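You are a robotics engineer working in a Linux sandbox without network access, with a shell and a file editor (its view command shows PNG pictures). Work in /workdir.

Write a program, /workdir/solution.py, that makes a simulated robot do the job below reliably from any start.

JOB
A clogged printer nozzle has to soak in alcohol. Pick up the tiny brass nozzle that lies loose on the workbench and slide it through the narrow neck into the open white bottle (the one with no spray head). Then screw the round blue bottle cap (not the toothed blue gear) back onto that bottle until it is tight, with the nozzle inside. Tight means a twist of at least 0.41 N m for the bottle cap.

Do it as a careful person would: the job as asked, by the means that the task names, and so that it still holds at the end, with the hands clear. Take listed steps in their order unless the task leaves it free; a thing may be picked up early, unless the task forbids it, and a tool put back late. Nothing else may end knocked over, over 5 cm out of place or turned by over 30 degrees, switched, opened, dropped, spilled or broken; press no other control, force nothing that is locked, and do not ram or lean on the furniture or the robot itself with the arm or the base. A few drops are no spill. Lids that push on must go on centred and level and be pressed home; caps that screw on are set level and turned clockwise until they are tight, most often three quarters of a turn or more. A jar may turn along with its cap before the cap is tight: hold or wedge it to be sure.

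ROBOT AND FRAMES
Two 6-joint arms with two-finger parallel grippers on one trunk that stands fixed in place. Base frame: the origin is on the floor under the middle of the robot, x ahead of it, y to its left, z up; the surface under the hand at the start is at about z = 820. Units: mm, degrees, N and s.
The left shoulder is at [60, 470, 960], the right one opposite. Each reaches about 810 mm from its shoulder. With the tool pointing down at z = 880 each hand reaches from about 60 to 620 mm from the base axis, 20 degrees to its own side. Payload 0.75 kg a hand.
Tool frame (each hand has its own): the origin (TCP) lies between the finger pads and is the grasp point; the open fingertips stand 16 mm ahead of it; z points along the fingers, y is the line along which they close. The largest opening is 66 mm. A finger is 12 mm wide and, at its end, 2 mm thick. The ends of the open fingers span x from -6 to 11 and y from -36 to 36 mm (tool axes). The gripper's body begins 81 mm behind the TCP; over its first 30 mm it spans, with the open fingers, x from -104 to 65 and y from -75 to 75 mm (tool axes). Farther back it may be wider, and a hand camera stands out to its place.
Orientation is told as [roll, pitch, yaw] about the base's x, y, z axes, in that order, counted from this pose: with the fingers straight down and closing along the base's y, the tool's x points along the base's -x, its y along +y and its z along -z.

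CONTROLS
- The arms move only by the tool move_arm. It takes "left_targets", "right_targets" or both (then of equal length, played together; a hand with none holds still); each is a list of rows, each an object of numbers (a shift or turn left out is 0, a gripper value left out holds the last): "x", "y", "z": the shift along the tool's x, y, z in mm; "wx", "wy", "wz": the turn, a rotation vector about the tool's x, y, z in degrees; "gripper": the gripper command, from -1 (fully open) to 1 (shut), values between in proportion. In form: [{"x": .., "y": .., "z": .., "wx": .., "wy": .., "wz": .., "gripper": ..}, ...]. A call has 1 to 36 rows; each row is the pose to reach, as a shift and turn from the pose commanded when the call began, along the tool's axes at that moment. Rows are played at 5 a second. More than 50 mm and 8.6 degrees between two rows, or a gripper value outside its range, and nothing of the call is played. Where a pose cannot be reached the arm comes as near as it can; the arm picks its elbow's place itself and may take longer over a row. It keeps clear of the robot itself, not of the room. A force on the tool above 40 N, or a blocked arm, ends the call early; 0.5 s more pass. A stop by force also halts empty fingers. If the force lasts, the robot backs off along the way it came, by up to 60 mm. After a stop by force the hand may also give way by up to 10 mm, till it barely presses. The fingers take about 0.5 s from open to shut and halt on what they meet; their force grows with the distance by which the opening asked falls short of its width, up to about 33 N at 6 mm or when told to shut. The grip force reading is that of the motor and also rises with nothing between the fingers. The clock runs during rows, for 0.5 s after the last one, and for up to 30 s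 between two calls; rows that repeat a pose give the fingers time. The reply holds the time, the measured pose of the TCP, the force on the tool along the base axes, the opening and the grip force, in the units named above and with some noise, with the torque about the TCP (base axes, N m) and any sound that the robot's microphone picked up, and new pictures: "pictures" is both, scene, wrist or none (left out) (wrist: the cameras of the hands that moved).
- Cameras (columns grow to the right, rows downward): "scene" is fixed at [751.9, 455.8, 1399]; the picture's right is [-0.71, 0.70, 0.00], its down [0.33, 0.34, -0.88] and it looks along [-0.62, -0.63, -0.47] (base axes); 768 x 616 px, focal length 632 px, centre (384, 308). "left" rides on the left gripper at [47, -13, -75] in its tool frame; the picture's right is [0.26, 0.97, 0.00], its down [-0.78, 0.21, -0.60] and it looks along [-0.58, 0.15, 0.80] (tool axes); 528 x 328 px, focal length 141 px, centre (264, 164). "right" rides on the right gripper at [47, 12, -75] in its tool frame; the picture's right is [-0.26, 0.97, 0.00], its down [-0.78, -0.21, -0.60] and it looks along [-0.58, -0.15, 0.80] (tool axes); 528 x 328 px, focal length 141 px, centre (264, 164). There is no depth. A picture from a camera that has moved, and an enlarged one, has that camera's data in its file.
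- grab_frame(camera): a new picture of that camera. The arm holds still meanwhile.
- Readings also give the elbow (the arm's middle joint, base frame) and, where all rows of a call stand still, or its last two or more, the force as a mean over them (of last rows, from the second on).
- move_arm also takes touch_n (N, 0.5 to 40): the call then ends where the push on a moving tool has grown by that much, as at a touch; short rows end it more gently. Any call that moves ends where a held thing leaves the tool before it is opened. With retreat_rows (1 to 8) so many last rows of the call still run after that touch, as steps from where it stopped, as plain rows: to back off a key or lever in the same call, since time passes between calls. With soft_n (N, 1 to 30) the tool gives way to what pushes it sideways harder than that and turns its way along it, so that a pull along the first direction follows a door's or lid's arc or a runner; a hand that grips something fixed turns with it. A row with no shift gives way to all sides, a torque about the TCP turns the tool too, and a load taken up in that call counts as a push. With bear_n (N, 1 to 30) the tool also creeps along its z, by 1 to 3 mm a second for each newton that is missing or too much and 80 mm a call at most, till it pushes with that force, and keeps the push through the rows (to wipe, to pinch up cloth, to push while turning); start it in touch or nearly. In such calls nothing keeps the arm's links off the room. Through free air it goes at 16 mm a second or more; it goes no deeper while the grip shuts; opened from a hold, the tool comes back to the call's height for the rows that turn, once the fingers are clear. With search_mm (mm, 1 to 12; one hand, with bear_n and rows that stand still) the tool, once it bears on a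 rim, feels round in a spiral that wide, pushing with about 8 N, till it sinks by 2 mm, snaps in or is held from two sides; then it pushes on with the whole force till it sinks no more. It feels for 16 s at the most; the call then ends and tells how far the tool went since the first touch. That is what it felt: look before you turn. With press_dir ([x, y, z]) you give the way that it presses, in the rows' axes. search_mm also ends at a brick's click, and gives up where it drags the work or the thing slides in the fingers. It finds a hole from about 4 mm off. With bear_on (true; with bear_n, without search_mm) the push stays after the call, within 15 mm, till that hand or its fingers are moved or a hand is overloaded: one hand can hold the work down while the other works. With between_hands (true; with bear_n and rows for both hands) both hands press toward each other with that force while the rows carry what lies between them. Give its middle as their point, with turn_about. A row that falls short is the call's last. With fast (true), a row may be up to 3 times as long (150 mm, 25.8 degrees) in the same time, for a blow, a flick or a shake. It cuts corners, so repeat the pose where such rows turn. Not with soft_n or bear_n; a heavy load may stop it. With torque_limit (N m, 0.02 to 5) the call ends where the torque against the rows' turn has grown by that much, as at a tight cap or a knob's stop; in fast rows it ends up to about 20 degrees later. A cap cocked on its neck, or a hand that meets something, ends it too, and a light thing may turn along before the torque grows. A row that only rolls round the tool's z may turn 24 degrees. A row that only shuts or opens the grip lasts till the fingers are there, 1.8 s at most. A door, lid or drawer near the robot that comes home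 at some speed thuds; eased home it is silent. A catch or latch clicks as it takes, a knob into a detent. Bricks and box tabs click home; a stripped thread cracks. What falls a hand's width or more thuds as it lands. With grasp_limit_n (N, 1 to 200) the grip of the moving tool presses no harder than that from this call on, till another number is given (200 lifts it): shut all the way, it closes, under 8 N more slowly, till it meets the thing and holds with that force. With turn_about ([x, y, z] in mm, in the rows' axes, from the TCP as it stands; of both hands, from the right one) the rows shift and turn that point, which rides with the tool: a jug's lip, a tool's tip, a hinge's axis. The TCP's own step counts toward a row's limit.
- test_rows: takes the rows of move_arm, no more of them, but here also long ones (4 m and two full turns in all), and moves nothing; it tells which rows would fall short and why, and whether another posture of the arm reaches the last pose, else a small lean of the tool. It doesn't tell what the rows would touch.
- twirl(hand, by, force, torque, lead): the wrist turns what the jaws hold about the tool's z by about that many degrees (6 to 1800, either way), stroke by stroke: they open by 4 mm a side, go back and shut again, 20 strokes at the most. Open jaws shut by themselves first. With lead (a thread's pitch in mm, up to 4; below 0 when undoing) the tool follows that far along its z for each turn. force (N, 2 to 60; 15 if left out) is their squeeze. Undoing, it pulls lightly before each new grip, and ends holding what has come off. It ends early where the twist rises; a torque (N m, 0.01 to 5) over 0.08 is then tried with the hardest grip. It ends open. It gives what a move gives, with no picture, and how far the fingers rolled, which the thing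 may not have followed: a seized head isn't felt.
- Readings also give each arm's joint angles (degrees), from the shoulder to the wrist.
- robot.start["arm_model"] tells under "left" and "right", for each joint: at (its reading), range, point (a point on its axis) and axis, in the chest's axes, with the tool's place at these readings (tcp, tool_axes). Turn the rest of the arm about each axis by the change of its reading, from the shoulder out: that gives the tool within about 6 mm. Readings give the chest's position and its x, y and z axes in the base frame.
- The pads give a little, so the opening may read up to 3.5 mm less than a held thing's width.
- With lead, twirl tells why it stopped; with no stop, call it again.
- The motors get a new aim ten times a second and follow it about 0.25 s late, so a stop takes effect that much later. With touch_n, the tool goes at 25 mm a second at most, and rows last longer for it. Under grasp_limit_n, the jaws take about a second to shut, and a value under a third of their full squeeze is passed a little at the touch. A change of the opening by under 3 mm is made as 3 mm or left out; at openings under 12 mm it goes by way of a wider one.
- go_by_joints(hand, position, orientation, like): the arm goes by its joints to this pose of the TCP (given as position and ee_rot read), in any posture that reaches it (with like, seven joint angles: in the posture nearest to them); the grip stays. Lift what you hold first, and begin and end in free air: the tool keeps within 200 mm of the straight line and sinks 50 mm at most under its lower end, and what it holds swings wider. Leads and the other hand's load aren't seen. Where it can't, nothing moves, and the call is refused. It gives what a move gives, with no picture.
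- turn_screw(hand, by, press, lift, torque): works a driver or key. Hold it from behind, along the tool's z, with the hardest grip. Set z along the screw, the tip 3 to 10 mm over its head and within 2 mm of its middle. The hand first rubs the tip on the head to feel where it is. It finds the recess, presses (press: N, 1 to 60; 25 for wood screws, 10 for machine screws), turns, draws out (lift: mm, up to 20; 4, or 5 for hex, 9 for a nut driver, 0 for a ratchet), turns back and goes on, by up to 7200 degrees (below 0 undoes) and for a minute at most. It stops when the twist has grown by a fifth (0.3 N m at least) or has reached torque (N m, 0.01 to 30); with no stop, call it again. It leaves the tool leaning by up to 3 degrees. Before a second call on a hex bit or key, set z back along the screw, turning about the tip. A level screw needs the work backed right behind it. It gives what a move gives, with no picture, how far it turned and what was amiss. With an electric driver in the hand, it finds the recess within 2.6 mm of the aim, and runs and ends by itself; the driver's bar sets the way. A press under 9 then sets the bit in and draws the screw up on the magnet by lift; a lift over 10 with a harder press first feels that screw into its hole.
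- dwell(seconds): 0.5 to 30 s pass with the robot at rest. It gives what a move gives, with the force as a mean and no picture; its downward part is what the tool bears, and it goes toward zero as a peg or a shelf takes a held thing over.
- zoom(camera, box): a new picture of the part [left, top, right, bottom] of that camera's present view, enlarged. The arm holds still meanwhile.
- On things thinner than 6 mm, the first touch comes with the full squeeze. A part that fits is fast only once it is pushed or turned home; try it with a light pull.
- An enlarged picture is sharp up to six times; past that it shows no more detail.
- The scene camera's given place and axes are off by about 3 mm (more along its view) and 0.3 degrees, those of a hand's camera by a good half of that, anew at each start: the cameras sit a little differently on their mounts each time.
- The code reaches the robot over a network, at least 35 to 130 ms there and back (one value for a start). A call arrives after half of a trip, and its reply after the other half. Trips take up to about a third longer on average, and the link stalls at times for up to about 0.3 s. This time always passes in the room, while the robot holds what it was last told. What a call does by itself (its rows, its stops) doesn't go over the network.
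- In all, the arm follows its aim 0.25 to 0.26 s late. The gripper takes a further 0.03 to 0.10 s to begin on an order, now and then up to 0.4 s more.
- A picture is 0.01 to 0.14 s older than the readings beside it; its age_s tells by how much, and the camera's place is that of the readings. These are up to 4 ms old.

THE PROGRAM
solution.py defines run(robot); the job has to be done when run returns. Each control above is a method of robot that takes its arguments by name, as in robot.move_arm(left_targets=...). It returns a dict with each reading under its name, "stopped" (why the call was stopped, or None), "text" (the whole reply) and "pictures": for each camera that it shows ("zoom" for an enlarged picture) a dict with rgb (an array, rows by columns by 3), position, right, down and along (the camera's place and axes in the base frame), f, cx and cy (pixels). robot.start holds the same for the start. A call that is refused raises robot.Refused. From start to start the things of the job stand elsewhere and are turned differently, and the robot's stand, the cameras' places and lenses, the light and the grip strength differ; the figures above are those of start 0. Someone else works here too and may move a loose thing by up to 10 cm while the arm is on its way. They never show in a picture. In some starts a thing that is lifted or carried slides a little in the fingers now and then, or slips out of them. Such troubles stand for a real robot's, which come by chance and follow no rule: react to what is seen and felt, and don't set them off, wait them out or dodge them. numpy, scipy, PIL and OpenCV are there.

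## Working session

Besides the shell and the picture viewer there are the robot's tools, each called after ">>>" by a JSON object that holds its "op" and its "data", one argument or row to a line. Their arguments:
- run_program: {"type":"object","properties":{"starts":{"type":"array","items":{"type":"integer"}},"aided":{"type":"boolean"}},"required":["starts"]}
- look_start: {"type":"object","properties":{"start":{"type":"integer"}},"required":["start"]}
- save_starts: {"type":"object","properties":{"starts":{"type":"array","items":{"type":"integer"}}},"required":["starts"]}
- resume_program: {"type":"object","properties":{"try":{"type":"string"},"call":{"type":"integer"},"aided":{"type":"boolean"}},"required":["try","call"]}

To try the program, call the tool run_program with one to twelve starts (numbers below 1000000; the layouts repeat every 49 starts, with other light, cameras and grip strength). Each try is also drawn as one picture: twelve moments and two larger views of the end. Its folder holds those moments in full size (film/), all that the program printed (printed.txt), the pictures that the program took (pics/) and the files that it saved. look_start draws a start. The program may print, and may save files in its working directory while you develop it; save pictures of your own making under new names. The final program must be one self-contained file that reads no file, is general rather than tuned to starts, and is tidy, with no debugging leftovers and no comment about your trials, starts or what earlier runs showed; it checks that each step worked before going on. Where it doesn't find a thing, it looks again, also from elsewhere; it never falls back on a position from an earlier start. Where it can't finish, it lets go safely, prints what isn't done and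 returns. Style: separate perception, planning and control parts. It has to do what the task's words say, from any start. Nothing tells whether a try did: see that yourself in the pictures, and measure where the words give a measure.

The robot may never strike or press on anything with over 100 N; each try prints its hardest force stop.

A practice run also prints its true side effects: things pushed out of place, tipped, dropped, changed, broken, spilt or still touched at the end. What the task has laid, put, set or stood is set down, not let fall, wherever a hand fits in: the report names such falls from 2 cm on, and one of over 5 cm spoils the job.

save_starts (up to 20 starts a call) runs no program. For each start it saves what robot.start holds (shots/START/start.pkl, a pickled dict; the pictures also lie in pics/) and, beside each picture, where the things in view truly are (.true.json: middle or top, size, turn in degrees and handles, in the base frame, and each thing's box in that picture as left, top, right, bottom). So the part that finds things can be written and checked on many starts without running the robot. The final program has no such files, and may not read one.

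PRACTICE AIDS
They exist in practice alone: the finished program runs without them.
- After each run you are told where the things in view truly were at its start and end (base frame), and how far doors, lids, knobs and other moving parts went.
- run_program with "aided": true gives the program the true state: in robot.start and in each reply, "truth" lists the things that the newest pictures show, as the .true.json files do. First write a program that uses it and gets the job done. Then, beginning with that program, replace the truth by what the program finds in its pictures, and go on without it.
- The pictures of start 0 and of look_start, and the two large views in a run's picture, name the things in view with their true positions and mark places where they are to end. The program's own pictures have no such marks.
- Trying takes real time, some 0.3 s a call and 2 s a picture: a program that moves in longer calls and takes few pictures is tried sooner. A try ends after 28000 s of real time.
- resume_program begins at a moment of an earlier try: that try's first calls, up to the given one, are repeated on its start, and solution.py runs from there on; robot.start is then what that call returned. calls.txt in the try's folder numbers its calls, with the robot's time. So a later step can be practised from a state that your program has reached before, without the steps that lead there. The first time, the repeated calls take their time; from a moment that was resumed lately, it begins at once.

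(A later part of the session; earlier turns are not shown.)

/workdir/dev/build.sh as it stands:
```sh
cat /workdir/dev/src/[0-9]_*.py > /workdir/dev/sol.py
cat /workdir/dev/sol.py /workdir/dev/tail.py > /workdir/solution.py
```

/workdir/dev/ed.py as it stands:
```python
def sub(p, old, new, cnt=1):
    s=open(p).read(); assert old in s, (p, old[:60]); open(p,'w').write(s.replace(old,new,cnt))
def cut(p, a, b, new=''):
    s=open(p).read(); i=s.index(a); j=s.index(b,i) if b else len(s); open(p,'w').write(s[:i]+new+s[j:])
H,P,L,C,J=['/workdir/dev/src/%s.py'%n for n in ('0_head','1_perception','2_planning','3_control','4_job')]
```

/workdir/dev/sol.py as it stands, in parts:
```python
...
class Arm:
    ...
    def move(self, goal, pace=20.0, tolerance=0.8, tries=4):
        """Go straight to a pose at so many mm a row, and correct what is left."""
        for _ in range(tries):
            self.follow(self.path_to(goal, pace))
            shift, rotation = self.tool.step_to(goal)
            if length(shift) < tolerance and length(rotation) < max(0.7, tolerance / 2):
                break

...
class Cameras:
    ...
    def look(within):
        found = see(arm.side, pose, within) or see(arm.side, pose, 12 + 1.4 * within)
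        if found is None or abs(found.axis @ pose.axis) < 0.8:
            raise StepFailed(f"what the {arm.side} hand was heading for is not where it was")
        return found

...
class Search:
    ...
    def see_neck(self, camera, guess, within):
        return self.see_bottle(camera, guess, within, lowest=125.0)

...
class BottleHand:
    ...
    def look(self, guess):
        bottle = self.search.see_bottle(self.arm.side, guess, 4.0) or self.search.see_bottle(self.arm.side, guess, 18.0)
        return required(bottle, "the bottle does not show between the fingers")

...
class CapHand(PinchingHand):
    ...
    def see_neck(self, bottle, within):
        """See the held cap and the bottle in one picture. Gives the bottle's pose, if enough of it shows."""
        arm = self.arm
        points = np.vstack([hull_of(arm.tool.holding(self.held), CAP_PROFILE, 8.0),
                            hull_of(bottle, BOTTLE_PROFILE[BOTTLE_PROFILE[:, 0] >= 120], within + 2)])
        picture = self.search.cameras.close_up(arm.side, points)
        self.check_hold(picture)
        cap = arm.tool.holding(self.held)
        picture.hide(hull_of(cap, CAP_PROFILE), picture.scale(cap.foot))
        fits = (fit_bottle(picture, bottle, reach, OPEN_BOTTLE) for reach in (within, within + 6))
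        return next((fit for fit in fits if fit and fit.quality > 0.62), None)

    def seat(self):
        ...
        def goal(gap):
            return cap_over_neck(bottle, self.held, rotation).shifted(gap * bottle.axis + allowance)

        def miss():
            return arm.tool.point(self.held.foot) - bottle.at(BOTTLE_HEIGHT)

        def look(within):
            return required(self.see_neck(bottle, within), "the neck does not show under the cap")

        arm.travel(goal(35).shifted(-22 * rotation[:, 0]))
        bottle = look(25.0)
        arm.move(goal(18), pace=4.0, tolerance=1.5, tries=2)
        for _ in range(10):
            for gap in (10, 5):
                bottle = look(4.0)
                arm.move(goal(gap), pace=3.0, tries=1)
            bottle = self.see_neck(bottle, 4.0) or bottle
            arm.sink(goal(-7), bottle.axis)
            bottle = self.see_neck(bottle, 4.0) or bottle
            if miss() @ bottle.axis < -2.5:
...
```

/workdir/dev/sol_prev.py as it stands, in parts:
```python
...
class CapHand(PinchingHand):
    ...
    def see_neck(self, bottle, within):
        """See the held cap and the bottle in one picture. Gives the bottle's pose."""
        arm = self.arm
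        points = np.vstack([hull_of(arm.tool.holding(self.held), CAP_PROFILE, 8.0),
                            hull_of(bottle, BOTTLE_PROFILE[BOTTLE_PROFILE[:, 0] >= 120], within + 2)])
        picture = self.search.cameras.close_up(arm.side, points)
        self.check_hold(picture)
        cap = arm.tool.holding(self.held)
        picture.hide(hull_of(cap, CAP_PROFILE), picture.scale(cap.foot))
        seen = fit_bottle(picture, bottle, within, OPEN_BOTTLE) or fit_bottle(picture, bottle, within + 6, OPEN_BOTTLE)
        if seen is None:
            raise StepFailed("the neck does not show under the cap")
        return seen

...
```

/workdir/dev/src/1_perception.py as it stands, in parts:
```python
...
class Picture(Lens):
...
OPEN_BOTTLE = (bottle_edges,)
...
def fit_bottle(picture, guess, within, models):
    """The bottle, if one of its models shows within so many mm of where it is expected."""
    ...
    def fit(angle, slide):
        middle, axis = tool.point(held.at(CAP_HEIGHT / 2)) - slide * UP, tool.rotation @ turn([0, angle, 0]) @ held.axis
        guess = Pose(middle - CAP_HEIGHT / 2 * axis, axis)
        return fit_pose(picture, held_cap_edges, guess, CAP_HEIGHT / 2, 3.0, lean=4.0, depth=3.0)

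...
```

```bash
cd /workdir/dev && python - <<'EOF'
from ed import *
sub(J,'''        fits = (fit_bottle(picture, bottle, reach, OPEN_BOTTLE) for reach in (within, within + 6))
        return next((fit for fit in fits if fit and fit.quality > 0.62), None)
''','''        seen = fit_bottle(picture, bottle, within, OPEN_BOTTLE)
        return seen if seen and seen.quality > 0.62 else None
''')
sub(J,'''        bottle = look(25.0)
        arm.move(goal(18)''','''        bottle = self.see_neck(bottle, 25.0) or look(40.0)
        arm.move(goal(18)''')
EOF
./build.sh; cat seatst.py; cat st.py
```

```text
import glob,re,sys
import numpy as np
for d in sorted(glob.glob('/workdir/runs/*')):
    if int(d.split('/')[-1][:3])<int(sys.argv[1]): continue
    try: L=open(d+'/log.txt').read().split('\n')
    except: continue
    ins=False; offs=[]; zs=[]; t0=None
    for l in L:
        if '> seat' in l: ins=True; t0=t0 or float(l[1:6])
        if '> tighten' in l or '!! seat' in l: ins=False; t1=float(l[1:6])
        if ins and "CAP-NECK [" in l: offs.append([float(x) for x in re.search(r'CAP-NECK \[(.*?)\]',l).group(1).split()])
        if ins and 'TRUE alcohol' in l: zs.append(float(re.search(r'\[.*\[(.*?)\]',l).group(1).split(',')[2]))
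    if not offs: continue
    o=np.array(offs)
    rim=[(o[i-1],o[i]) for i in range(1,len(o)) if -2.5<o[i,2]<-0.3]
    ok=[(o[i-1],o[i]) for i in range(1,len(o)) if o[i,2]<=-2.5 and o[i-1,2]>-2.5]
    print(d.split('/')[-1],'looks',len(o),'t %.0f'%(t1-t0),'bottle z',zs[:1],zs[-1:],'rim',len(rim),' '.join('%.1f'%np.hypot(*b[:2]) for a,b in rim[:6]),'| in',*[(a,b) for a,b in ok][:1])
from dbg import *
import re,collections
runs=sorted(d for d in glob.glob('/workdir/runs/0*') if int(d.split('/')[-1][:3])>=int(sys.argv[1]) and glob.glob(d+'/fits.pkl'))
Q=collections.defaultdict(list)
for d in runs:
    stack={}; capped=False; turned=0; tw=[]; seats=0; t0=None
    for l in open(d+'/log.txt'):
        m=re.match(r'\[ *([\d.]+) c(\d+)\]( *)(.*)',l)
        if not m: continue
        depth,txt=len(m[3]),m[4]
        if txt.startswith('> '):
            stack={k:v for k,v in stack.items() if k<depth}; stack[depth]=txt.split()[1]
            if 'tighten' in txt: capped=True
        ctx=[v for k,v in sorted(stack.items()) if k<depth]
        if txt.startswith('= fit_'):
            w=txt.split(); q=re.search(r'q([\d.]+)',txt)
            Q[(w[1],w[3],'capped' if capped else '',ctx[-1] if ctx else '')].append((float(q[1]) if q else 0,d.split('/')[-1][1:].replace('start',''),w[2]))
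        if txt.startswith('roll'): w=txt.split(); turned+=float(w[1]); tw.append(float(w[5]))
    print(d.split('/')[-1],'turned',turned,tw[-4:],'run %.2f'%np.median(tw or [0]),re.findall(r'cap_depth #\d+ (\w+ [\w.]+)',open(d+'/log.txt').read()),'regrips',open(d+'/log.txt').read().count('> grip_on_neck'),'slid',open(d+'/log.txt').read().count('slid True'))
for k,v in sorted(Q.items()):
    q=np.array([x[0] for x in v]); ok=q[q>0]
    print(k,len(q),'none',(q==0).sum(),'q',np.percentile(ok,[0,10,50]).round(2) if len(ok) else '', [x[1]+x[2] for x in v if x[0]==0][:4] if 'find' not in k[3] else '')
```

>>> {"op": "run_program", "data": {
  "starts": [102,103,104,105,106,107,108,109,110,111,112,113],
  "aided": true
}}

```text
start 102: the program ran to its end; ended at 267 s after 210 calls; force stops 0; side effects: none; picture: runs/034_start102/film.png
truly, at the start (base frame, mm): brass nozzle middle [262.0, 100.0, 830.0], turned 170.0 degrees; alcohol bottle middle [383.0, 53.0, 909.0], turned -125.0 degrees; lamp head middle [544.0, -610.0, 977.0], turned to -0.0 degrees (shut 0.0, open 60.0); test cube middle [338.0, 220.0, 830.0], turned -90.0 degrees; spray bottle trigger middle [593.0, 50.0, 1000.0], turned to -0.0 degrees (shut 0.0, open 20.0); lamp neck middle [549.0, -730.0, 986.0], turned to -0.1 degrees (shut 0.0, open 50.0); sanding block middle [560.0, 245.0, 835.0], turned 22.0 degrees; alcohol spray bottle middle [600.0, 20.0, 932.0], turned -76.0 degrees
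truly, at the end (base frame, mm): alcohol bottle middle [382.0, 53.0, 909.0], turned -127.0 degrees; test cube middle [338.0, 220.0, 830.0], turned -90.0 degrees; lamp head middle [544.0, -610.0, 977.0], turned to -0.0 degrees (shut 0.0, open 60.0); bottle cap middle [382.0, 53.0, 994.0], turned -179.0 degrees; caliper slider middle [539.0, 481.0, 830.0], slid to -0.0 (shut 0.0, open 130.0); printed panel middle [575.0, 375.0, 830.0], turned -97.0 degrees; sanding block middle [560.0, 245.0, 835.0], turned 22.0 degrees; lamp plug middle [658.0, -375.0, 867.0], turned -90.0 degrees; filament curl middle [530.0, 560.0, 827.0], turned 150.0 degrees; digital caliper middle [604.0, 474.0, 823.0], turned 0.0 degrees; printer plug middle [658.0, -260.0, 867.0], turned -90.0 degrees; lamp neck middle [549.0, -730.0, 986.0], turned to -0.1 degrees (shut 0.0, open 50.0); spray bottle trigger middle [593.0, 50.0, 1000.0], turned to -0.0 degrees (shut 0.0, open 20.0)
truly, parts that move: lamp head turns from 0 (shut) to 60 (open) degrees: -0 at the start, -0 to -0 on the way, -0 at the end; spray bottle trigger turns from 0 (shut) to 20 (open) degrees: -0 at the start, -0 to -0 on the way, -0 at the end; lamp neck turns from 0 (shut) to 50 (open) degrees: -0.1 at the start, -0.1 to -0.1 on the way, -0.1 at the end; caliper slider slides from 0 (shut) to 130 (open) mm: -0 at the start, -0 to -0 on the way, -0 at the end
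The nozzle is in the bottle, and the cap is on tight.

start 103: the program ran to its end; ended at 324 s after 236 calls; force stops 0; side effects: none; picture: runs/034_start103/film.png
truly, at the start (base frame, mm): brass nozzle middle [466.0, 373.0, 830.0], turned -59.0 degrees; alcohol bottle middle [391.0, 45.0, 909.0], turned 139.0 degrees; lamp head middle [544.0, -610.0, 977.0], turned to -0.0 degrees (shut 0.0, open 60.0); lamp neck middle [549.0, -730.0, 986.0], turned to -0.1 degrees (shut 0.0, open 50.0); test cube middle [380.0, 360.0, 830.0], turned -90.0 degrees; spray bottle trigger middle [593.0, 50.0, 1000.0], turned to -0.0 degrees (shut 0.0, open 20.0)
truly, at the end (base frame, mm): alcohol bottle middle [392.0, 44.0, 909.0], turned 140.0 degrees; test cube middle [380.0, 360.0, 830.0], turned -90.0 degrees; lamp head middle [544.0, -610.0, 977.0], turned to -0.0 degrees (shut 0.0, open 60.0); bottle cap middle [392.0, 44.0, 994.0], turned -173.0 degrees; caliper slider middle [539.0, 481.0, 830.0], slid to -0.0 (shut 0.0, open 130.0); printed panel middle [575.0, 375.0, 830.0], turned -97.0 degrees; sanding block middle [560.0, 245.0, 835.0], turned 22.0 degrees; lamp plug middle [658.0, -375.0, 867.0], turned -90.0 degrees; filament curl middle [530.0, 560.0, 827.0], turned 150.0 degrees; digital caliper middle [604.0, 474.0, 823.0], turned 0.0 degrees; printer plug middle [658.0, -260.0, 867.0], turned -90.0 degrees; lamp neck middle [549.0, -730.0, 986.0], turned to -0.1 degrees (shut 0.0, open 50.0); spray bottle trigger middle [593.0, 50.0, 1000.0], turned to -0.0 degrees (shut 0.0, open 20.0); filament curl middle [645.0, 300.0, 827.0], turned -90.0 degrees
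truly, parts that move: lamp head turns from 0 (shut) to 60 (open) degrees: -0 at the start, -0 to -0 on the way, -0 at the end; lamp neck turns from 0 (shut) to 50 (open) degrees: -0.1 at the start, -0.1 to -0.1 on the way, -0.1 at the end; spray bottle trigger turns from 0 (shut) to 20 (open) degrees: -0 at the start, -0 to -0 on the way, -0 at the end; caliper slider slides from 0 (shut) to 130 (open) mm: -0 at the start, -0 to -0 on the way, -0 at the end
The nozzle is in the bottle, and the cap is on tight.

start 104: the program ran to its end; ended at 253 s after 200 calls; force stops 0; side effects: none; picture: runs/034_start104/film.png
truly, at the start (base frame, mm): brass nozzle middle [384.0, 169.0, 830.0], turned 12.0 degrees; alcohol bottle middle [444.0, -29.0, 909.0], turned -34.0 degrees; bottle cap middle [360.0, -170.0, 828.0], turned -90.0 degrees; test cube middle [380.0, 241.0, 830.0], turned -90.0 degrees; spray bottle trigger middle [593.0, 0.0, 1000.0], turned to -0.0 degrees (shut 0.0, open 20.0); alcohol spray bottle middle [600.0, -30.0, 932.0], turned -76.0 degrees
truly, at the end (base frame, mm): alcohol bottle middle [439.0, -29.0, 909.0], turned -35.0 degrees; test cube middle [380.0, 241.0, 830.0], turned -90.0 degrees; lamp head middle [544.0, -660.0, 977.0], turned to -0.0 degrees (shut 0.0, open 60.0); filament curl middle [530.0, 510.0, 827.0], turned 150.0 degrees; printed panel middle [575.0, 325.0, 830.0], turned -97.0 degrees; bottle cap middle [439.0, -29.0, 994.0], turned -157.0 degrees; digital caliper middle [604.0, 423.0, 823.0], turned 0.0 degrees; lamp plug middle [658.0, -425.0, 867.0], turned -90.0 degrees; printer plug middle [658.0, -310.0, 867.0], turned -90.0 degrees; sanding block middle [560.0, 195.0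, 835.0], turned 22.0 degrees; dryer plug middle [658.0, -195.0, 867.0], turned -90.0 degrees; paint brush middle [600.0, 580.0, 828.0], turned -14.0 degrees
truly, parts that move: spray bottle trigger turns from 0 (shut) to 20 (open) degrees: -0 at the start, -0 to -0 on the way, -0 at the end; lamp head turns from 0 (shut) to 60 (open) degrees: -0 at the start, -0 to -0 on the way, -0 at the end; caliper slider slides from 0 (shut) to 130 (open) mm: -0 at the start, -0 to -0 on the way, -0 at the end
The nozzle is in the bottle, and the cap is on tight.

start 105: the program ran to its end; ended at 343 s after 259 calls; force stops 0; side effects: none; picture: runs/034_start105/film.png
truly, at the start (base frame, mm): brass nozzle middle [334.0, 111.0, 830.0], turned 165.0 degrees; alcohol bottle middle [399.0, 69.0, 909.0], turned 164.0 degrees; lamp head middle [594.0, -610.0, 977.0], turned to -0.0 degrees (shut 0.0, open 60.0); spray bottle trigger middle [643.0, 50.0, 1000.0], turned to -0.0 degrees (shut 0.0, open 20.0); test cube middle [430.0, 297.0, 830.0], turned -90.0 degrees; lamp neck middle [599.0, -730.0, 986.0], turned to -0.1 degrees (shut 0.0, open 50.0); bottle cap middle [410.0, -120.0, 828.0], turned -90.0 degrees
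truly, at the end (base frame, mm): alcohol bottle middle [397.0, 68.0, 909.0], turned 166.0 degrees; test cube middle [430.0, 297.0, 830.0], turned -90.0 degrees; bottle cap middle [397.0, 68.0, 994.0], turned -79.0 degrees; lamp head middle [594.0, -610.0, 977.0], turned to -0.0 degrees (shut 0.0, open 60.0); printed panel middle [625.0, 375.0, 830.0], turned -97.0 degrees; sanding block middle [610.0, 245.0, 835.0], turned 22.0 degrees; filament curl middle [580.0, 560.0, 827.0], turned 150.0 degrees; digital caliper middle [654.0, 474.0, 823.0], turned 0.0 degrees
truly, parts that move: lamp head turns from 0 (shut) to 60 (open) degrees: -0 at the start, -0 to -0 on the way, -0 at the end; spray bottle trigger turns from 0 (shut) to 20 (open) degrees: -0 at the start, -0 to -0 on the way, -0 at the end; lamp neck turns from 0 (shut) to 50 (open) degrees: -0.1 at the start, -0.1 to -0.1 on the way, -0.1 at the end; caliper slider slides from 0 (shut) to 130 (open) mm: -0 at the start, -0 to -0 on the way, -0 at the end
The nozzle is in the bottle, and the cap is on tight.

start 106: the program ran to its end; ended at 474 s after 372 calls; force stops 0; side effects: none; picture: runs/034_start106/film.png
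truly, at the start (base frame, mm): brass nozzle middle [491.0, 161.0, 830.0], turned -16.0 degrees; alcohol bottle middle [455.0, 98.0, 909.0], turned 169.0 degrees; lamp head middle [544.0, -560.0, 977.0], turned to -0.0 degrees (shut 0.0, open 60.0); spray bottle trigger middle [593.0, 100.0, 1000.0], turned to -0.0 degrees (shut 0.0, open 20.0); lamp neck middle [549.0, -680.0, 986.0], turned to -0.1 degrees (shut 0.0, open 50.0); test cube middle [473.0, 270.0, 830.0], turned -90.0 degrees; alcohol spray bottle middle [600.0, 70.0, 932.0], turned -76.0 degrees; bottle cap middle [360.0, -70.0, 828.0], turned -90.0 degrees
truly, at the end (base frame, mm): alcohol bottle middle [455.0, 100.0, 909.0], turned 171.0 degrees; lamp head middle [544.0, -560.0, 977.0], turned to -0.0 degrees (shut 0.0, open 60.0); bottle cap middle [455.0, 100.0, 994.0], turned -77.0 degrees; lamp neck middle [549.0, -680.0, 986.0], turned to -0.1 degrees (shut 0.0, open 50.0); lamp plug middle [658.0, -325.0, 867.0], turned -90.0 degrees; test cube middle [473.0, 270.0, 830.0], turned -90.0 degrees; printer plug middle [658.0, -210.0, 867.0], turned -90.0 degrees
truly, parts that move: lamp head turns from 0 (shut) to 60 (open) degrees: -0 at the start, -0 to -0 on the way, -0 at the end; spray bottle trigger turns from 0 (shut) to 20 (open) degrees: -0 at the start, -0 to -0 on the way, -0 at the end; lamp neck turns from 0 (shut) to 50 (open) degrees: -0.1 at the start, -0.1 to -0.1 on the way, -0.1 at the end
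Setback: the bottle keeps sliding in the fingers.
The nozzle is in the bottle, and the cap is on tight.

start 107: the program ran to its end; ended at 246 s after 191 calls; force stops 0; side effects: none; picture: runs/034_start107/film.png
truly, at the start (base frame, mm): brass nozzle middle [371.0, 217.0, 830.0], turned -161.0 degrees; alcohol bottle middle [304.0, -16.0, 909.0], turned -143.0 degrees; lamp head middle [544.0, -710.0, 977.0], turned to -0.0 degrees (shut 0.0, open 60.0); test cube middle [380.0, 262.0, 830.0], turned -90.0 degrees; spray bottle trigger middle [593.0, -50.0, 1000.0], turned to -0.0 degrees (shut 0.0, open 20.0); bottle cap middle [360.0, -220.0, 828.0], turned -90.0 degrees
truly, at the end (base frame, mm): alcohol bottle middle [306.0, -14.0, 909.0], turned -143.0 degrees; test cube middle [380.0, 262.0, 830.0], turned -90.0 degrees; caliper slider middle [539.0, 381.0, 830.0], slid to -0.0 (shut 0.0, open 130.0); bottle cap middle [306.0, -14.0, 994.0], turned -174.0 degrees; printed panel middle [575.0, 275.0, 830.0], turned -97.0 degrees; digital caliper middle [604.0, 374.0, 823.0], turned 0.0 degrees; printer plug middle [658.0, -360.0, 867.0], turned -90.0 degrees; lamp plug middle [658.0, -475.0, 867.0], turned -90.0 degrees; lamp head middle [544.0, -710.0, 977.0], turned to -0.0 degrees (shut 0.0, open 60.0); dryer plug middle [658.0, -245.0, 867.0], turned -90.0 degrees; paint brush middle [600.0, 530.0, 828.0], turned -14.0 degrees; spray bottle trigger middle [593.0, -50.0, 1000.0], turned to -0.0 degrees (shut 0.0, open 20.0); sanding block middle [560.0, 145.0, 835.0], turned 22.0 degrees; alcohol spray bottle middle [600.0, -80.0, 932.0], turned -76.0 degrees
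truly, parts that move: lamp head turns from 0 (shut) to 60 (open) degrees: -0 at the start, -0 to -0 on the way, -0 at the end; spray bottle trigger turns from 0 (shut) to 20 (open) degrees: -0 at the start, -0 to -0 on the way, -0 at the end; caliper slider slides from 0 (shut) to 130 (open) mm: -0 at the start, -0 to -0 on the way, -0 at the end
The nozzle is in the bottle, and the cap is on tight.

start 108: the program ran to its end; ended at 370 s after 286 calls; force stops 0; side effects: none; picture: runs/034_start108/film.png
truly, at the start (base frame, mm): brass nozzle middle [481.0, 119.0, 830.0], turned -92.0 degrees; alcohol bottle middle [516.0, -1.0, 909.0], turned 157.0 degrees; lamp head middle [594.0, -560.0, 977.0], turned to -0.0 degrees (shut 0.0, open 60.0); lamp neck middle [599.0, -680.0, 986.0], turned to -0.1 degrees (shut 0.0, open 50.0); bottle cap middle [410.0, -70.0, 828.0], turned -90.0 degrees; spray bottle trigger middle [643.0, 100.0, 1000.0], turned to -0.0 degrees (shut 0.0, open 20.0)
truly, at the end (base frame, mm): alcohol bottle middle [516.0, -3.0, 909.0], turned 157.0 degrees; lamp head middle [594.0, -560.0, 977.0], turned to -0.0 degrees (shut 0.0, open 60.0); lamp neck middle [599.0, -680.0, 986.0], turned to -0.1 degrees (shut 0.0, open 50.0); spray bottle trigger middle [643.0, 100.0, 1000.0], turned to -0.0 degrees (shut 0.0, open 20.0); bottle cap middle [516.0, -3.0, 994.0], turned 176.0 degrees; lamp plug middle [708.0, -325.0, 867.0], turned -90.0 degrees
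truly, parts that move: lamp head turns from 0 (shut) to 60 (open) degrees: -0 at the start, -0 to -0 on the way, -0 at the end; lamp neck turns from 0 (shut) to 50 (open) degrees: -0.1 at the start, -0.1 to -0.1 on the way, -0.1 at the end; spray bottle trigger turns from 0 (shut) to 20 (open) degrees: -0 at the start, -0 to -0 on the way, -0 at the end; caliper slider slides from 0 (shut) to 130 (open) mm: -0 at the start, -0 to -0 on the way, -0 at the end
The nozzle is in the bottle, and the cap is on tight.

start 109: the program ran to its end; ended at 305 s after 230 calls; force stops 0; side effects: none; picture: runs/034_start109/film.png
truly, at the start (base frame, mm): brass nozzle middle [352.0, 106.0, 830.0], turned 164.0 degrees; alcohol bottle middle [411.0, 22.0, 909.0], turned -167.0 degrees; lamp head middle [544.0, -560.0, 977.0], turned to -0.0 degrees (shut 0.0, open 60.0); lamp neck middle [549.0, -680.0, 986.0], turned to -0.1 degrees (shut 0.0, open 50.0); spray bottle trigger middle [593.0, 100.0, 1000.0], turned to -0.0 degrees (shut 0.0, open 20.0); test cube middle [428.0, 270.0, 830.0], turned -90.0 degrees; bottle cap middle [360.0, -70.0, 828.0], turned -90.0 degrees; alcohol spray bottle middle [600.0, 70.0, 932.0], turned -76.0 degrees
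truly, at the end (base frame, mm): alcohol bottle middle [412.0, 20.0, 909.0], turned -167.0 degrees; lamp head middle [544.0, -560.0, 977.0], turned to -0.0 degrees (shut 0.0, open 60.0); test cube middle [428.0, 270.0, 830.0], turned -90.0 degrees; sanding block middle [560.0, 295.0, 835.0], turned 22.0 degrees; printed panel middle [575.0, 425.0, 830.0], turned -97.0 degrees; caliper slider middle [539.0, 531.0, 830.0], slid to -0.0 (shut 0.0, open 130.0); lamp neck middle [549.0, -680.0, 986.0], turned to -0.1 degrees (shut 0.0, open 50.0); bottle cap middle [412.0, 20.0, 994.0], turned 65.0 degrees; spray bottle trigger middle [593.0, 100.0, 1000.0], turned to -0.0 degrees (shut 0.0, open 20.0); lamp plug middle [658.0, -325.0, 867.0], turned -90.0 degrees; digital caliper middle [604.0, 524.0, 823.0], turned 0.0 degrees; filament curl middle [530.0, 610.0, 827.0], turned 150.0 degrees; sponge middle [585.0, 185.0, 836.0]; filament curl middle [645.0, 350.0, 827.0], turned -90.0 degrees; printer plug middle [658.0, -210.0, 867.0], turned -90.0 degrees
truly, parts that move: lamp head turns from 0 (shut) to 60 (open) degrees: -0 at the start, -0 to -0 on the way, -0 at the end; lamp neck turns from 0 (shut) to 50 (open) degrees: -0.1 at the start, -0.1 to -0.1 on the way, -0.1 at the end; spray bottle trigger turns from 0 (shut) to 20 (open) degrees: -0 at the start, -0 to -0 on the way, -0 at the end; caliper slider slides from 0 (shut) to 130 (open) mm: -0 at the start, -0 to -0 on the way, -0 at the end; lamp switch turns from -12 (shut) to 12 (open) degrees: -12 at the start, -12 to -12 on the way, -12 at the end
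The nozzle is in the bottle, and the cap is on tight.

start 110: the program ran to its end; ended at 333 s after 258 calls; force stops 0; side effects: none; picture: runs/034_start110/film.png
truly, at the start (base frame, mm): brass nozzle middle [339.0, 130.0, 830.0], turned -121.0 degrees; alcohol bottle middle [474.0, -49.0, 909.0], turned -106.0 degrees; bottle cap middle [360.0, -70.0, 828.0], turned -90.0 degrees; caliper slider middle [539.0, 531.0, 830.0], slid to -0.0 (shut 0.0, open 130.0); test cube middle [465.0, 270.0, 830.0], turned -90.0 degrees; printed panel middle [575.0, 425.0, 830.0], turned -97.0 degrees; digital caliper middle [604.0, 523.0, 823.0], turned 0.0 degrees; spray bottle trigger middle [593.0, 100.0, 1000.0], turned to -0.0 degrees (shut 0.0, open 20.0)
truly, at the end (base frame, mm): alcohol bottle middle [478.0, -51.0, 909.0], turned -103.0 degrees; lamp head middle [544.0, -560.0, 977.0], turned to -0.0 degrees (shut 0.0, open 60.0); bottle cap middle [478.0, -51.0, 994.0], turned 163.0 degrees; lamp neck middle [549.0, -680.0, 986.0], turned to -0.1 degrees (shut 0.0, open 50.0); spray bottle trigger middle [593.0, 100.0, 1000.0], turned to -0.0 degrees (shut 0.0, open 20.0); lamp plug middle [658.0, -325.0, 867.0], turned -90.0 degrees; sponge middle [585.0, 185.0, 836.0]; printer plug middle [658.0, -210.0, 867.0], turned -90.0 degrees
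truly, parts that move: caliper slider slides from 0 (shut) to 130 (open) mm: -0 at the start, -0 to -0 on the way, -0 at the end; spray bottle trigger turns from 0 (shut) to 20 (open) degrees: -0 at the start, -0 to -0 on the way, -0 at the end; lamp head turns from 0 (shut) to 60 (open) degrees: -0 at the start, -0 to -0 on the way, -0 at the end; lamp neck turns from 0 (shut) to 50 (open) degrees: -0.1 at the start, -0.1 to -0.1 on the way, -0.1 at the end
The nozzle is in the bottle, and the cap is on tight.

start 111: the program ran to its end; ended at 249 s after 196 calls; force stops 0; side effects: none; picture: runs/034_start111/film.png
truly, at the start (base frame, mm): brass nozzle middle [332.0, 293.0, 830.0], turned -42.0 degrees; alcohol bottle middle [364.0, 153.0, 909.0], turned -173.0 degrees; lamp head middle [544.0, -610.0, 977.0], turned to -0.0 degrees (shut 0.0, open 60.0); test cube middle [380.0, 363.0, 830.0], turned -90.0 degrees; lamp neck middle [549.0, -730.0, 986.0], turned to -0.1 degrees (shut 0.0, open 50.0); spray bottle trigger middle [593.0, 50.0, 1000.0], turned to -0.0 degrees (shut 0.0, open 20.0)
truly, at the end (base frame, mm): alcohol bottle middle [363.0, 152.0, 909.0], turned -173.0 degrees; bottle cap middle [363.0, 152.0, 994.0], turned -155.0 degrees; test cube middle [380.0, 363.0, 830.0], turned -90.0 degrees; lamp head middle [544.0, -610.0, 977.0], turned to -0.0 degrees (shut 0.0, open 60.0); caliper slider middle [539.0, 481.0, 830.0], slid to -0.0 (shut 0.0, open 130.0); printed panel middle [575.0, 375.0, 830.0], turned -97.0 degrees; sanding block middle [560.0, 245.0, 835.0], turned 22.0 degrees; filament curl middle [530.0, 560.0, 827.0], turned 150.0 degrees; lamp plug middle [658.0, -375.0, 867.0],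 turned -90.0 degrees; digital caliper middle [604.0, 474.0, 823.0], turned 0.0 degrees; printer plug middle [658.0, -260.0, 867.0], turned -90.0 degrees; lamp neck middle [549.0, -730.0, 986.0], turned to -0.1 degrees (shut 0.0, open 50.0); spray bottle trigger middle [593.0, 50.0, 1000.0], turned to -0.0 degrees (shut 0.0, open 20.0); filament curl middle [645.0, 300.0, 827.0], turned -90.0 degrees
truly, parts that move: lamp head turns from 0 (shut) to 60 (open) degrees: -0 at the start, -0 to -0 on the way, -0 at the end; lamp neck turns from 0 (shut) to 50 (open) degrees: -0.1 at the start, -0.1 to -0.1 on the way, -0.1 at the end; spray bottle trigger turns from 0 (shut) to 20 (open) degrees: -0 at the start, -0 to -0 on the way, -0 at the end; caliper slider slides from 0 (shut) to 130 (open) mm: -0 at the start, -0 to -0 on the way, -0 at the end
The nozzle is in the bottle, and the cap is on tight.

start 112: the program ran to its end; ended at 229 s after 175 calls; force stops 0; side effects: none; picture: runs/034_start112/film.png
truly, at the start (base frame, mm): brass nozzle middle [399.0, 60.0, 830.0], turned -75.0 degrees; alcohol bottle middle [421.0, -64.0, 909.0], turned 124.0 degrees; bottle cap middle [360.0, -170.0, 828.0], turned -90.0 degrees; spray bottle trigger middle [593.0, 0.0, 1000.0], turned to -0.0 degrees (shut 0.0, open 20.0); caliper slider middle [539.0, 431.0, 830.0], slid to -0.0 (shut 0.0, open 130.0); digital caliper middle [604.0, 423.0, 823.0], turned 0.0 degrees; printed panel middle [575.0, 325.0, 830.0], turned -97.0 degrees; alcohol spray bottle middle [600.0, -30.0, 932.0], turned -76.0 degrees
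truly, at the end (base frame, mm): alcohol bottle middle [422.0, -63.0, 909.0], turned 125.0 degrees; bottle cap middle [422.0, -63.0, 994.0], turned 108.0 degrees; lamp head middle [544.0, -660.0, 977.0], turned to -0.0 degrees (shut 0.0, open 60.0); test cube middle [457.0, 170.0, 830.0], turned -90.0 degrees; lamp plug middle [658.0, -425.0, 867.0], turned -90.0 degrees; printer plug middle [658.0, -310.0, 867.0], turned -90.0 degrees; dryer plug middle [658.0, -195.0, 867.0], turned -90.0 degrees
truly, parts that move: spray bottle trigger turns from 0 (shut) to 20 (open) degrees: -0 at the start, -0 to -0 on the way, -0 at the end; caliper slider slides from 0 (shut) to 130 (open) mm: -0 at the start, -0 to -0 on the way, -0 at the end; lamp head turns from 0 (shut) to 60 (open) degrees: -0 at the start, -0 to -0 on the way, -0 at the end
The nozzle is in the bottle, and the cap is on tight.

start 113: the program ran to its end; ended at 298 s after 224 calls; force stops 0; side effects: none; picture: runs/034_start113/film.png
truly, at the start (base frame, mm): brass nozzle middle [284.0, 257.0, 830.0], turned -141.0 degrees; alcohol bottle middle [412.0, 21.0, 909.0], turned -178.0 degrees; lamp head middle [544.0, -660.0, 977.0], turned to -0.0 degrees (shut 0.0, open 60.0); spray bottle trigger middle [593.0, 0.0, 1000.0], turned to -0.0 degrees (shut 0.0, open 20.0); test cube middle [380.0, 325.0, 830.0], turned -90.0 degrees; lamp neck middle [549.0, -780.0, 986.0], turned to -0.1 degrees (shut 0.0, open 50.0); sanding block middle [560.0, 195.0, 835.0], turned 22.0 degrees; bottle cap middle [360.0, -170.0, 828.0], turned -90.0 degrees
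truly, at the end (base frame, mm): alcohol bottle middle [411.0, 17.0, 909.0], turned -180.0 degrees; test cube middle [380.0, 325.0, 830.0], turned -90.0 degrees; caliper slider middle [539.0, 431.0, 830.0], slid to -0.0 (shut 0.0, open 130.0); lamp head middle [544.0, -660.0, 977.0], turned to -0.0 degrees (shut 0.0, open 60.0); printed panel middle [575.0, 325.0, 830.0], turned -97.0 degrees; filament curl middle [530.0, 510.0, 827.0], turned 150.0 degrees; bottle cap middle [411.0, 17.0, 994.0], turned -62.0 degrees; digital caliper middle [604.0, 424.0, 823.0], turned 0.0 degrees; lamp plug middle [658.0, -425.0, 867.0], turned -90.0 degrees; printer plug middle [658.0, -310.0, 867.0], turned -90.0 degrees; sanding block middle [560.0, 195.0, 835.0], turned 22.0 degrees; dryer plug middle [658.0, -195.0, 867.0], turned -90.0 degrees; filament curl middle [645.0, 250.0, 827.0], turned -90.0 degrees; paint brush middle [600.0, 580.0, 828.0], turned -14.0 degrees
truly, parts that move: lamp head turns from 0 (shut) to 60 (open) degrees: -0 at the start, -0 to -0 on the way, -0 at the end; spray bottle trigger turns from 0 (shut) to 20 (open) degrees: -0 at the start, -0 to -0 on the way, -0 at the end; lamp neck turns from 0 (shut) to 50 (open) degrees: -0.1 at the start, -0.1 to -0.1 on the way, -0.1 at the end; caliper slider slides from 0 (shut) to 130 (open) mm: -0 at the start, -0 to -0 on the way, -0 at the end
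The nozzle is in the bottle, and the cap is on tight.
```

```bash
cd /workdir/dev && python seatst.py 33 | cut -c1-170; python st.py 33 | cut -c1-200; grep -n "slid True\|> carry\|PRINT\|> set_down" ../runs/034_start106/log.txt | cut -c1-150
```

```text
033_start100 looks 10 t 29 bottle z [909.0] [909.0] rim 1 1.6 | in (array([-0.6,  0.4,  4.1]), array([ 0.8,  0.3, -5.1]))
033_start101 looks 6 t 121 bottle z [909.0] [909.0] rim 0  | in (array([ 0.3, -0.2,  4.2]), array([-0. , -0.4, -4.3]))
033_start76 looks 18 t 50 bottle z [909.0] [909.0] rim 2 2.0 1.7 | in (array([ 0.2, -0.2,  5. ]), array([-0.1, -0.7, -2.5]))
033_start77 looks 6 t 22 bottle z [909.0] [909.0] rim 0  | in (array([0.7, 0.1, 2.6]), array([ 0.8, -0.4, -5.5]))
033_start78 looks 6 t 22 bottle z [909.0] [909.0] rim 0  | in (array([-0.6,  0. ,  3.4]), array([-0.3,  0.4, -5.6]))
033_start79 looks 10 t 32 bottle z [909.0] [909.0] rim 1 1.7 | in (array([-0.5,  0.9,  6. ]), array([ 1. ,  0.3, -4.5]))
033_start80 looks 6 t 21 bottle z [909.0] [909.0] rim 0  | in (array([1.1, 0.5, 4.2]), array([ 0.2, -0.1, -5.2]))
033_start81 looks 6 t 22 bottle z [909.0] [909.0] rim 0  | in (array([0.7, 0.2, 5.8]), array([-0.6,  0.1, -5.4]))
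033_start82 looks 6 t 19 bottle z [909.0] [909.0] rim 0  | in (array([-0.9,  1.3,  7.6]), array([-0.8,  0.4, -5.6]))
033_start83 looks 6 t 23 bottle z [909.0] [909.0] rim 0  | in (array([0.4, 0.1, 5.2]), array([ 0.7, -0.2, -6.3]))
033_start98 looks 6 t 21 bottle z [909.0] [909.0] rim 0  | in (array([0.5, 1.7, 5.4]), array([ 0.5,  0.1, -5.7]))
033_start99 looks 14 t 40 bottle z [909.0] [909.0] rim 1 2.7 | in (array([-0.2,  0.2,  8.3]), array([-0.3,  0.3, -8.8]))
034_start102 looks 10 t 29 bottle z [909.0] [909.0] rim 1 1.2 | in (array([-0.5, -0.7,  7.5]), array([-0.5,  0.8, -7.6]))
034_start103 looks 6 t 22 bottle z [909.0] [909.0] rim 0  | in (array([0.8, 0. , 4.2]), array([-0.2, -0.2, -6.6]))
034_start104 looks 6 t 21 bottle z [909.0] [909.0] rim 0  | in (array([0.7, 0.4, 3.8]), array([ 0.3,  0.2, -6.4]))
034_start105 looks 14 t 41 bottle z [909.0] [909.0] rim 2 1.1 1.1 | in (array([-1.9,  1.4,  6.1]), array([ 0.1, -0.7, -5.7]))
034_start106 looks 6 t 22 bottle z [909.0] [909.0] rim 0  | in (array([1.4, 0.5, 5. ]), array([ -0.2,  -0.1, -10.2]))
034_start107 looks 6 t 22 bottle z [909.0] [909.0] rim 0  | in (array([-0.1, -0.3,  5.7]), array([ 0.4, -0.1, -6. ]))
034_start108 looks 10 t 30 bottle z [909.0] [909.0] rim 1 1.4 | in (array([ 0.8, -0.6,  6.1]), array([ 0.3, -0.9, -7.3]))
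034_start109 looks 6 t 21 bottle z [909.0] [909.0] rim 0  | in (array([-1.9,  1.1,  3.7]), array([-0.8,  0.2, -7.4]))
034_start110 looks 6 t 23 bottle z [909.0] [909.0] rim 0  | in (array([-0., -0.,  3.]), array([ 0.3,  0.5, -5.4]))
034_start111 looks 6 t 22 bottle z [909.0] [909.0] rim 0  | in (array([-0.5,  0.7,  4. ]), array([ 0.4, -0.1, -4.5]))
034_start112 looks 6 t 21 bottle z [909.0] [909.0] rim 0  | in (array([0.6, 0.2, 4.4]), array([ 0.2,  0.1, -5.2]))
034_start113 looks 6 t 20 bottle z [909.0] [909.0] rim 0  | in (array([-1.1,  0.9,  4.7]), array([ 0.4, -0.2, -6.7]))
033_start100 turned 265.0 [0.03, 0.08, 0.49, 0.64] run 0.08 [] regrips 0 slid 0
033_start101 turned 260.0 [0.09, 0.06, 0.11, 0.65] run 0.08 [] regrips 0 slid 4
033_start76 turned 270.0 [0.05, 0.47, 0.54, 0.63] run 0.08 [] regrips 0 slid 0
033_start77 turned 270.0 [0.07, 0.6, 0.6, 0.76] run 0.09 [] regrips 0 slid 1
033_start78 turned 265.0 [0.08, 0.08, 0.52, 0.69] run 0.08 [] regrips 0 slid 2
033_start79 turned 275.0 [0.57, 0.53, 0.61, 0.68] run 0.08 [] regrips 0 slid 0
033_start80 turned 260.0 [0.08, 0.03, 0.05, 0.62] run 0.07 [] regrips 0 slid 0
033_start81 turned 265.0 [0.07, 0.12, 0.13, 0.74] run 0.09 [] regrips 0 slid 0
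033_start82 turned 285.0 [0.13, 0.21, 0.61, 0.71] run 0.12 [] regrips 1 slid 0
033_start83 turned 265.0 [0.09, 0.06, 0.58, 0.69] run 0.08 [] regrips 0 slid 1
033_start98 turned 270.0 [0.06, 0.56, 0.58, 0.65] run 0.08 [] regrips 0 slid 0
033_start99 turned 265.0 [0.09, 0.06, 0.55, 0.65] run 0.08 [] regrips 0 slid 0
034_start102 turned 275.0 [0.52, 0.51, 0.61, 0.68] run 0.09 [] regrips 0 slid 0
034_start103 turned 265.0 [0.09, 0.06, 0.55, 0.66] run 0.10 [] regrips 0 slid 4
034_start104 turned 260.0 [0.04, 0.08, 0.05, 0.63] run 0.08 [] regrips 0 slid 1
034_start105 turned 265.0 [0.05, 0.1, 0.54, 0.72] run 0.07 [] regrips 0 slid 0
034_start106 turned 265.0 [0.09, 0.09, 0.6, 0.78] run 0.10 [] regrips 0 slid 9
034_start107 turned 265.0 [0.09, 0.06, 0.56, 0.74] run 0.08 [] regrips 0 slid 0
034_start108 turned 265.0 [0.08, 0.06, 0.52, 0.72] run 0.07 [] regrips 0 slid 0
034_start109 turned 260.0 [0.11, 0.06, 0.05, 0.66] run 0.09 [] regrips 1 slid 0
034_start110 turned 270.0 [0.1, 0.58, 0.63, 0.75] run 0.09 [] regrips 0 slid 0
034_start111 turned 265.0 [0.08, 0.06, 0.55, 0.67] run 0.08 [] regrips 0 slid 0
034_start112 turned 260.0 [0.07, 0.1, 0.08, 0.64] run 0.08 [] regrips 0 slid 0
034_start113 turned 520.0 [0.12, 0.06, 0.12, 0.66] run 0.06 [] regrips 1 slid 0
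('fit_bottle', 'hand', '', 'carry') 236 none 10 q [0.67 0.74 0.8 ] ['33_101#10', '33_101#59', '33_77#9', '33_78#54']
('fit_bottle', 'hand', '', 'confirm_bottle') 1 none 0 q [0.89 0.89 0.89] []
('fit_bottle', 'hand', '', 'find_cap') 10 none 4 q [0.55 0.6  0.76] 
('fit_bottle', 'hand', '', 'grip') 73 none 0 q [0.71 0.75 0.79] []
('fit_bottle', 'hand', '', 'seat') 190 none 1 q [0.53 0.86 0.9 ] ['33_101#77']
('fit_bottle', 'hand', '', 'set_down') 49 none 0 q [0.72 0.76 0.8 ] []
('fit_bottle', 'hand', '', 'slide_into_bottle') 100 none 0 q [0.69 0.78 0.87] []
('fit_bottle', 'hand', '', 'take') 199 none 5 q [0.57 0.79 0.86] ['33_101#85', '33_101#86', '33_101#92', '34_108#24']
('fit_bottle', 'hand', 'capped', 'carry') 172 none 2 q [0.75 0.8  0.84] ['33_101#118', '33_99#87']
('fit_bottle', 'hand', 'capped', 'check_seat') 24 none 0 q [0.76 0.78 0.82] []
('fit_bottle', 'hand', 'capped', 'grip') 8 none 0 q [0.81 0.84 0.86] []
('fit_bottle', 'hand', 'capped', 'grip_on_neck') 18 none 0 q [0.64 0.67 0.72] []
('fit_bottle', 'hand', 'capped', 'set_down') 32 none 0 q [0.73 0.79 0.86] []
('fit_bottle', 'scene', '', 'confirm_bottle') 112 none 1 q [0.62 0.86 0.9 ] ['33_99#21']
('fit_bottle', 'scene', '', 'find_bottle') 61 none 0 q [0.83 0.87 0.91] 
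('fit_bottle', 'scene', 'capped', 'find_bottle') 1 none 0 q [0.85 0.85 0.85] 
('fit_cap', 'hand', '', 'approach') 27 none 3 q [0.79 0.84 0.98] ['33_79#29', '33_79#37', '34_108#40']
('fit_cap', 'hand', '', 'find_cap') 16 none 6 q [0.61 0.74 0.93] 
('fit_cap', 'hand', '', 'pick') 146 none 0 q [0.69 0.82 0.95] []
('fit_cap', 'scene', '', 'find_cap') 33 none 16 q [0.62 0.71 0.79] 
('fit_held_cap', 'hand', '', 'pick') 24 none 0 q [0.76 0.92 0.96] []
('fit_held_cap', 'hand', '', 'screw_cap_on') 26 none 0 q [0.9  0.92 0.94] []
('fit_held_cap', 'hand', '', 'seat') 189 none 0 q [0.7  0.77 0.87] []
('fit_held_nozzle', 'hand', '', 'pick') 24 none 0 q [0.41 0.52 0.71] []
('fit_held_nozzle', 'hand', '', 'slide_into_bottle') 48 none 1 q [0.38 0.49 0.63] ['33_79#21']
('fit_nozzle', 'hand', '', 'approach') 24 none 0 q [0.6  0.68 0.76] []
('fit_nozzle', 'hand', '', 'pick') 135 none 0 q [0.63 0.73 0.84] []
('fit_nozzle', 'hand', '', 'put_nozzle_in') 3 none 3 q  ['33_82#21', '33_98#20', '34_108#18']
('fit_nozzle', 'scene', '', 'find_nozzle') 24 none 0 q [0.76 0.79 0.84] 
('fit_nozzle', 'scene', '', 'put_nozzle_in') 24 none 24 q  ['33_100#20', '33_101#37', '33_76#19', '33_77#36']
36:[ 39.8 c34]        > carry [-100.3   -3.5    0. ]
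45:[ 46.4 c40]            slid True Pose([129.4   3.5   3.3] [-57.1  -1.2  -4.2] q0.75)
46:[ 46.4 c40]        > set_down
56:[ 57.1 c47]        > carry [-78.9  -2.6   0. ]
60:[ 63.2 c52]            slid True Pose([127.3  -1.5   4.3] [-57.1   1.2  -4.4] q0.85)
61:[ 63.2 c52]        > set_down
71:[ 71.9 c59]        > carry [-78.4  -0.7   0. ]
76:[ 78.0 c65]            slid True Pose([127.9  -1.4   2.9] [-57.1   1.2  -4.2] q0.71)
77:[ 78.0 c65]        > set_down
87:[ 87.8 c72]        > carry [-77.1   1.3   0. ]
104:[ 98.0 c81]        > set_down
237:[244.9 c210]    > carry [ -65.7 -151.8    0. ]
242:[247.2 c212]        slid True Pose([123.2  -0.6   2.8] [-57.    0.4  -5.3] q0.85)
243:[247.2 c212]    > set_down
252:[255.7 c219]    > carry [ -64.4 -153.8    0. ]
281:[274.9 c235]    > set_down
348:[351.8 c282]    > carry [161.2 153.7   0. ]
383:[374.4 c299]        slid True Pose([106.7  -0.4   5.1] [-56.7   0.5  -8.2] q0.84)
384:[374.4 c299]    > set_down
394:[385.1 c306]    > carry [40.  40.9  0. ]
404:[392.2 c312]        slid True Pose([125.2   0.4   7.4] [-57.1  -0.2  -5.3] q0.94)
405:[392.2 c312]    > set_down
415:[400.6 c319]    > carry [25.  27.8  0. ]
420:[404.9 c322]        slid True Pose([123.3   0.9   5.3] [-57.1  -0.4  -5. ] q0.92)
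421:[404.9 c322]    > set_down
432:[413.3 c329]    > carry [25.3 27.8  0. ]
437:[417.6 c332]        slid True Pose([119.9  -0.2   6.1] [-57.    0.3  -5.6] q0.91)
438:[417.6 c332]    > set_down
450:[426.1 c339]    > carry [23.4 29.6  0. ]
460:[435.0 c346]        slid True Pose([126.1  -3.4   5.8] [-57.1   1.7  -4.6] q0.91)
461:[435.0 c346]    > set_down
472:[444.8 c353]    > carry [14.2 20.4  0. ]
483:[453.6 c360]    > set_down
490:[459.0 c364]  PRINT Setback: the bottle keeps sliding in the fingers.
505:[473.9 c372]  PRINT The nozzle is in the bottle, and the cap is on tight.
```

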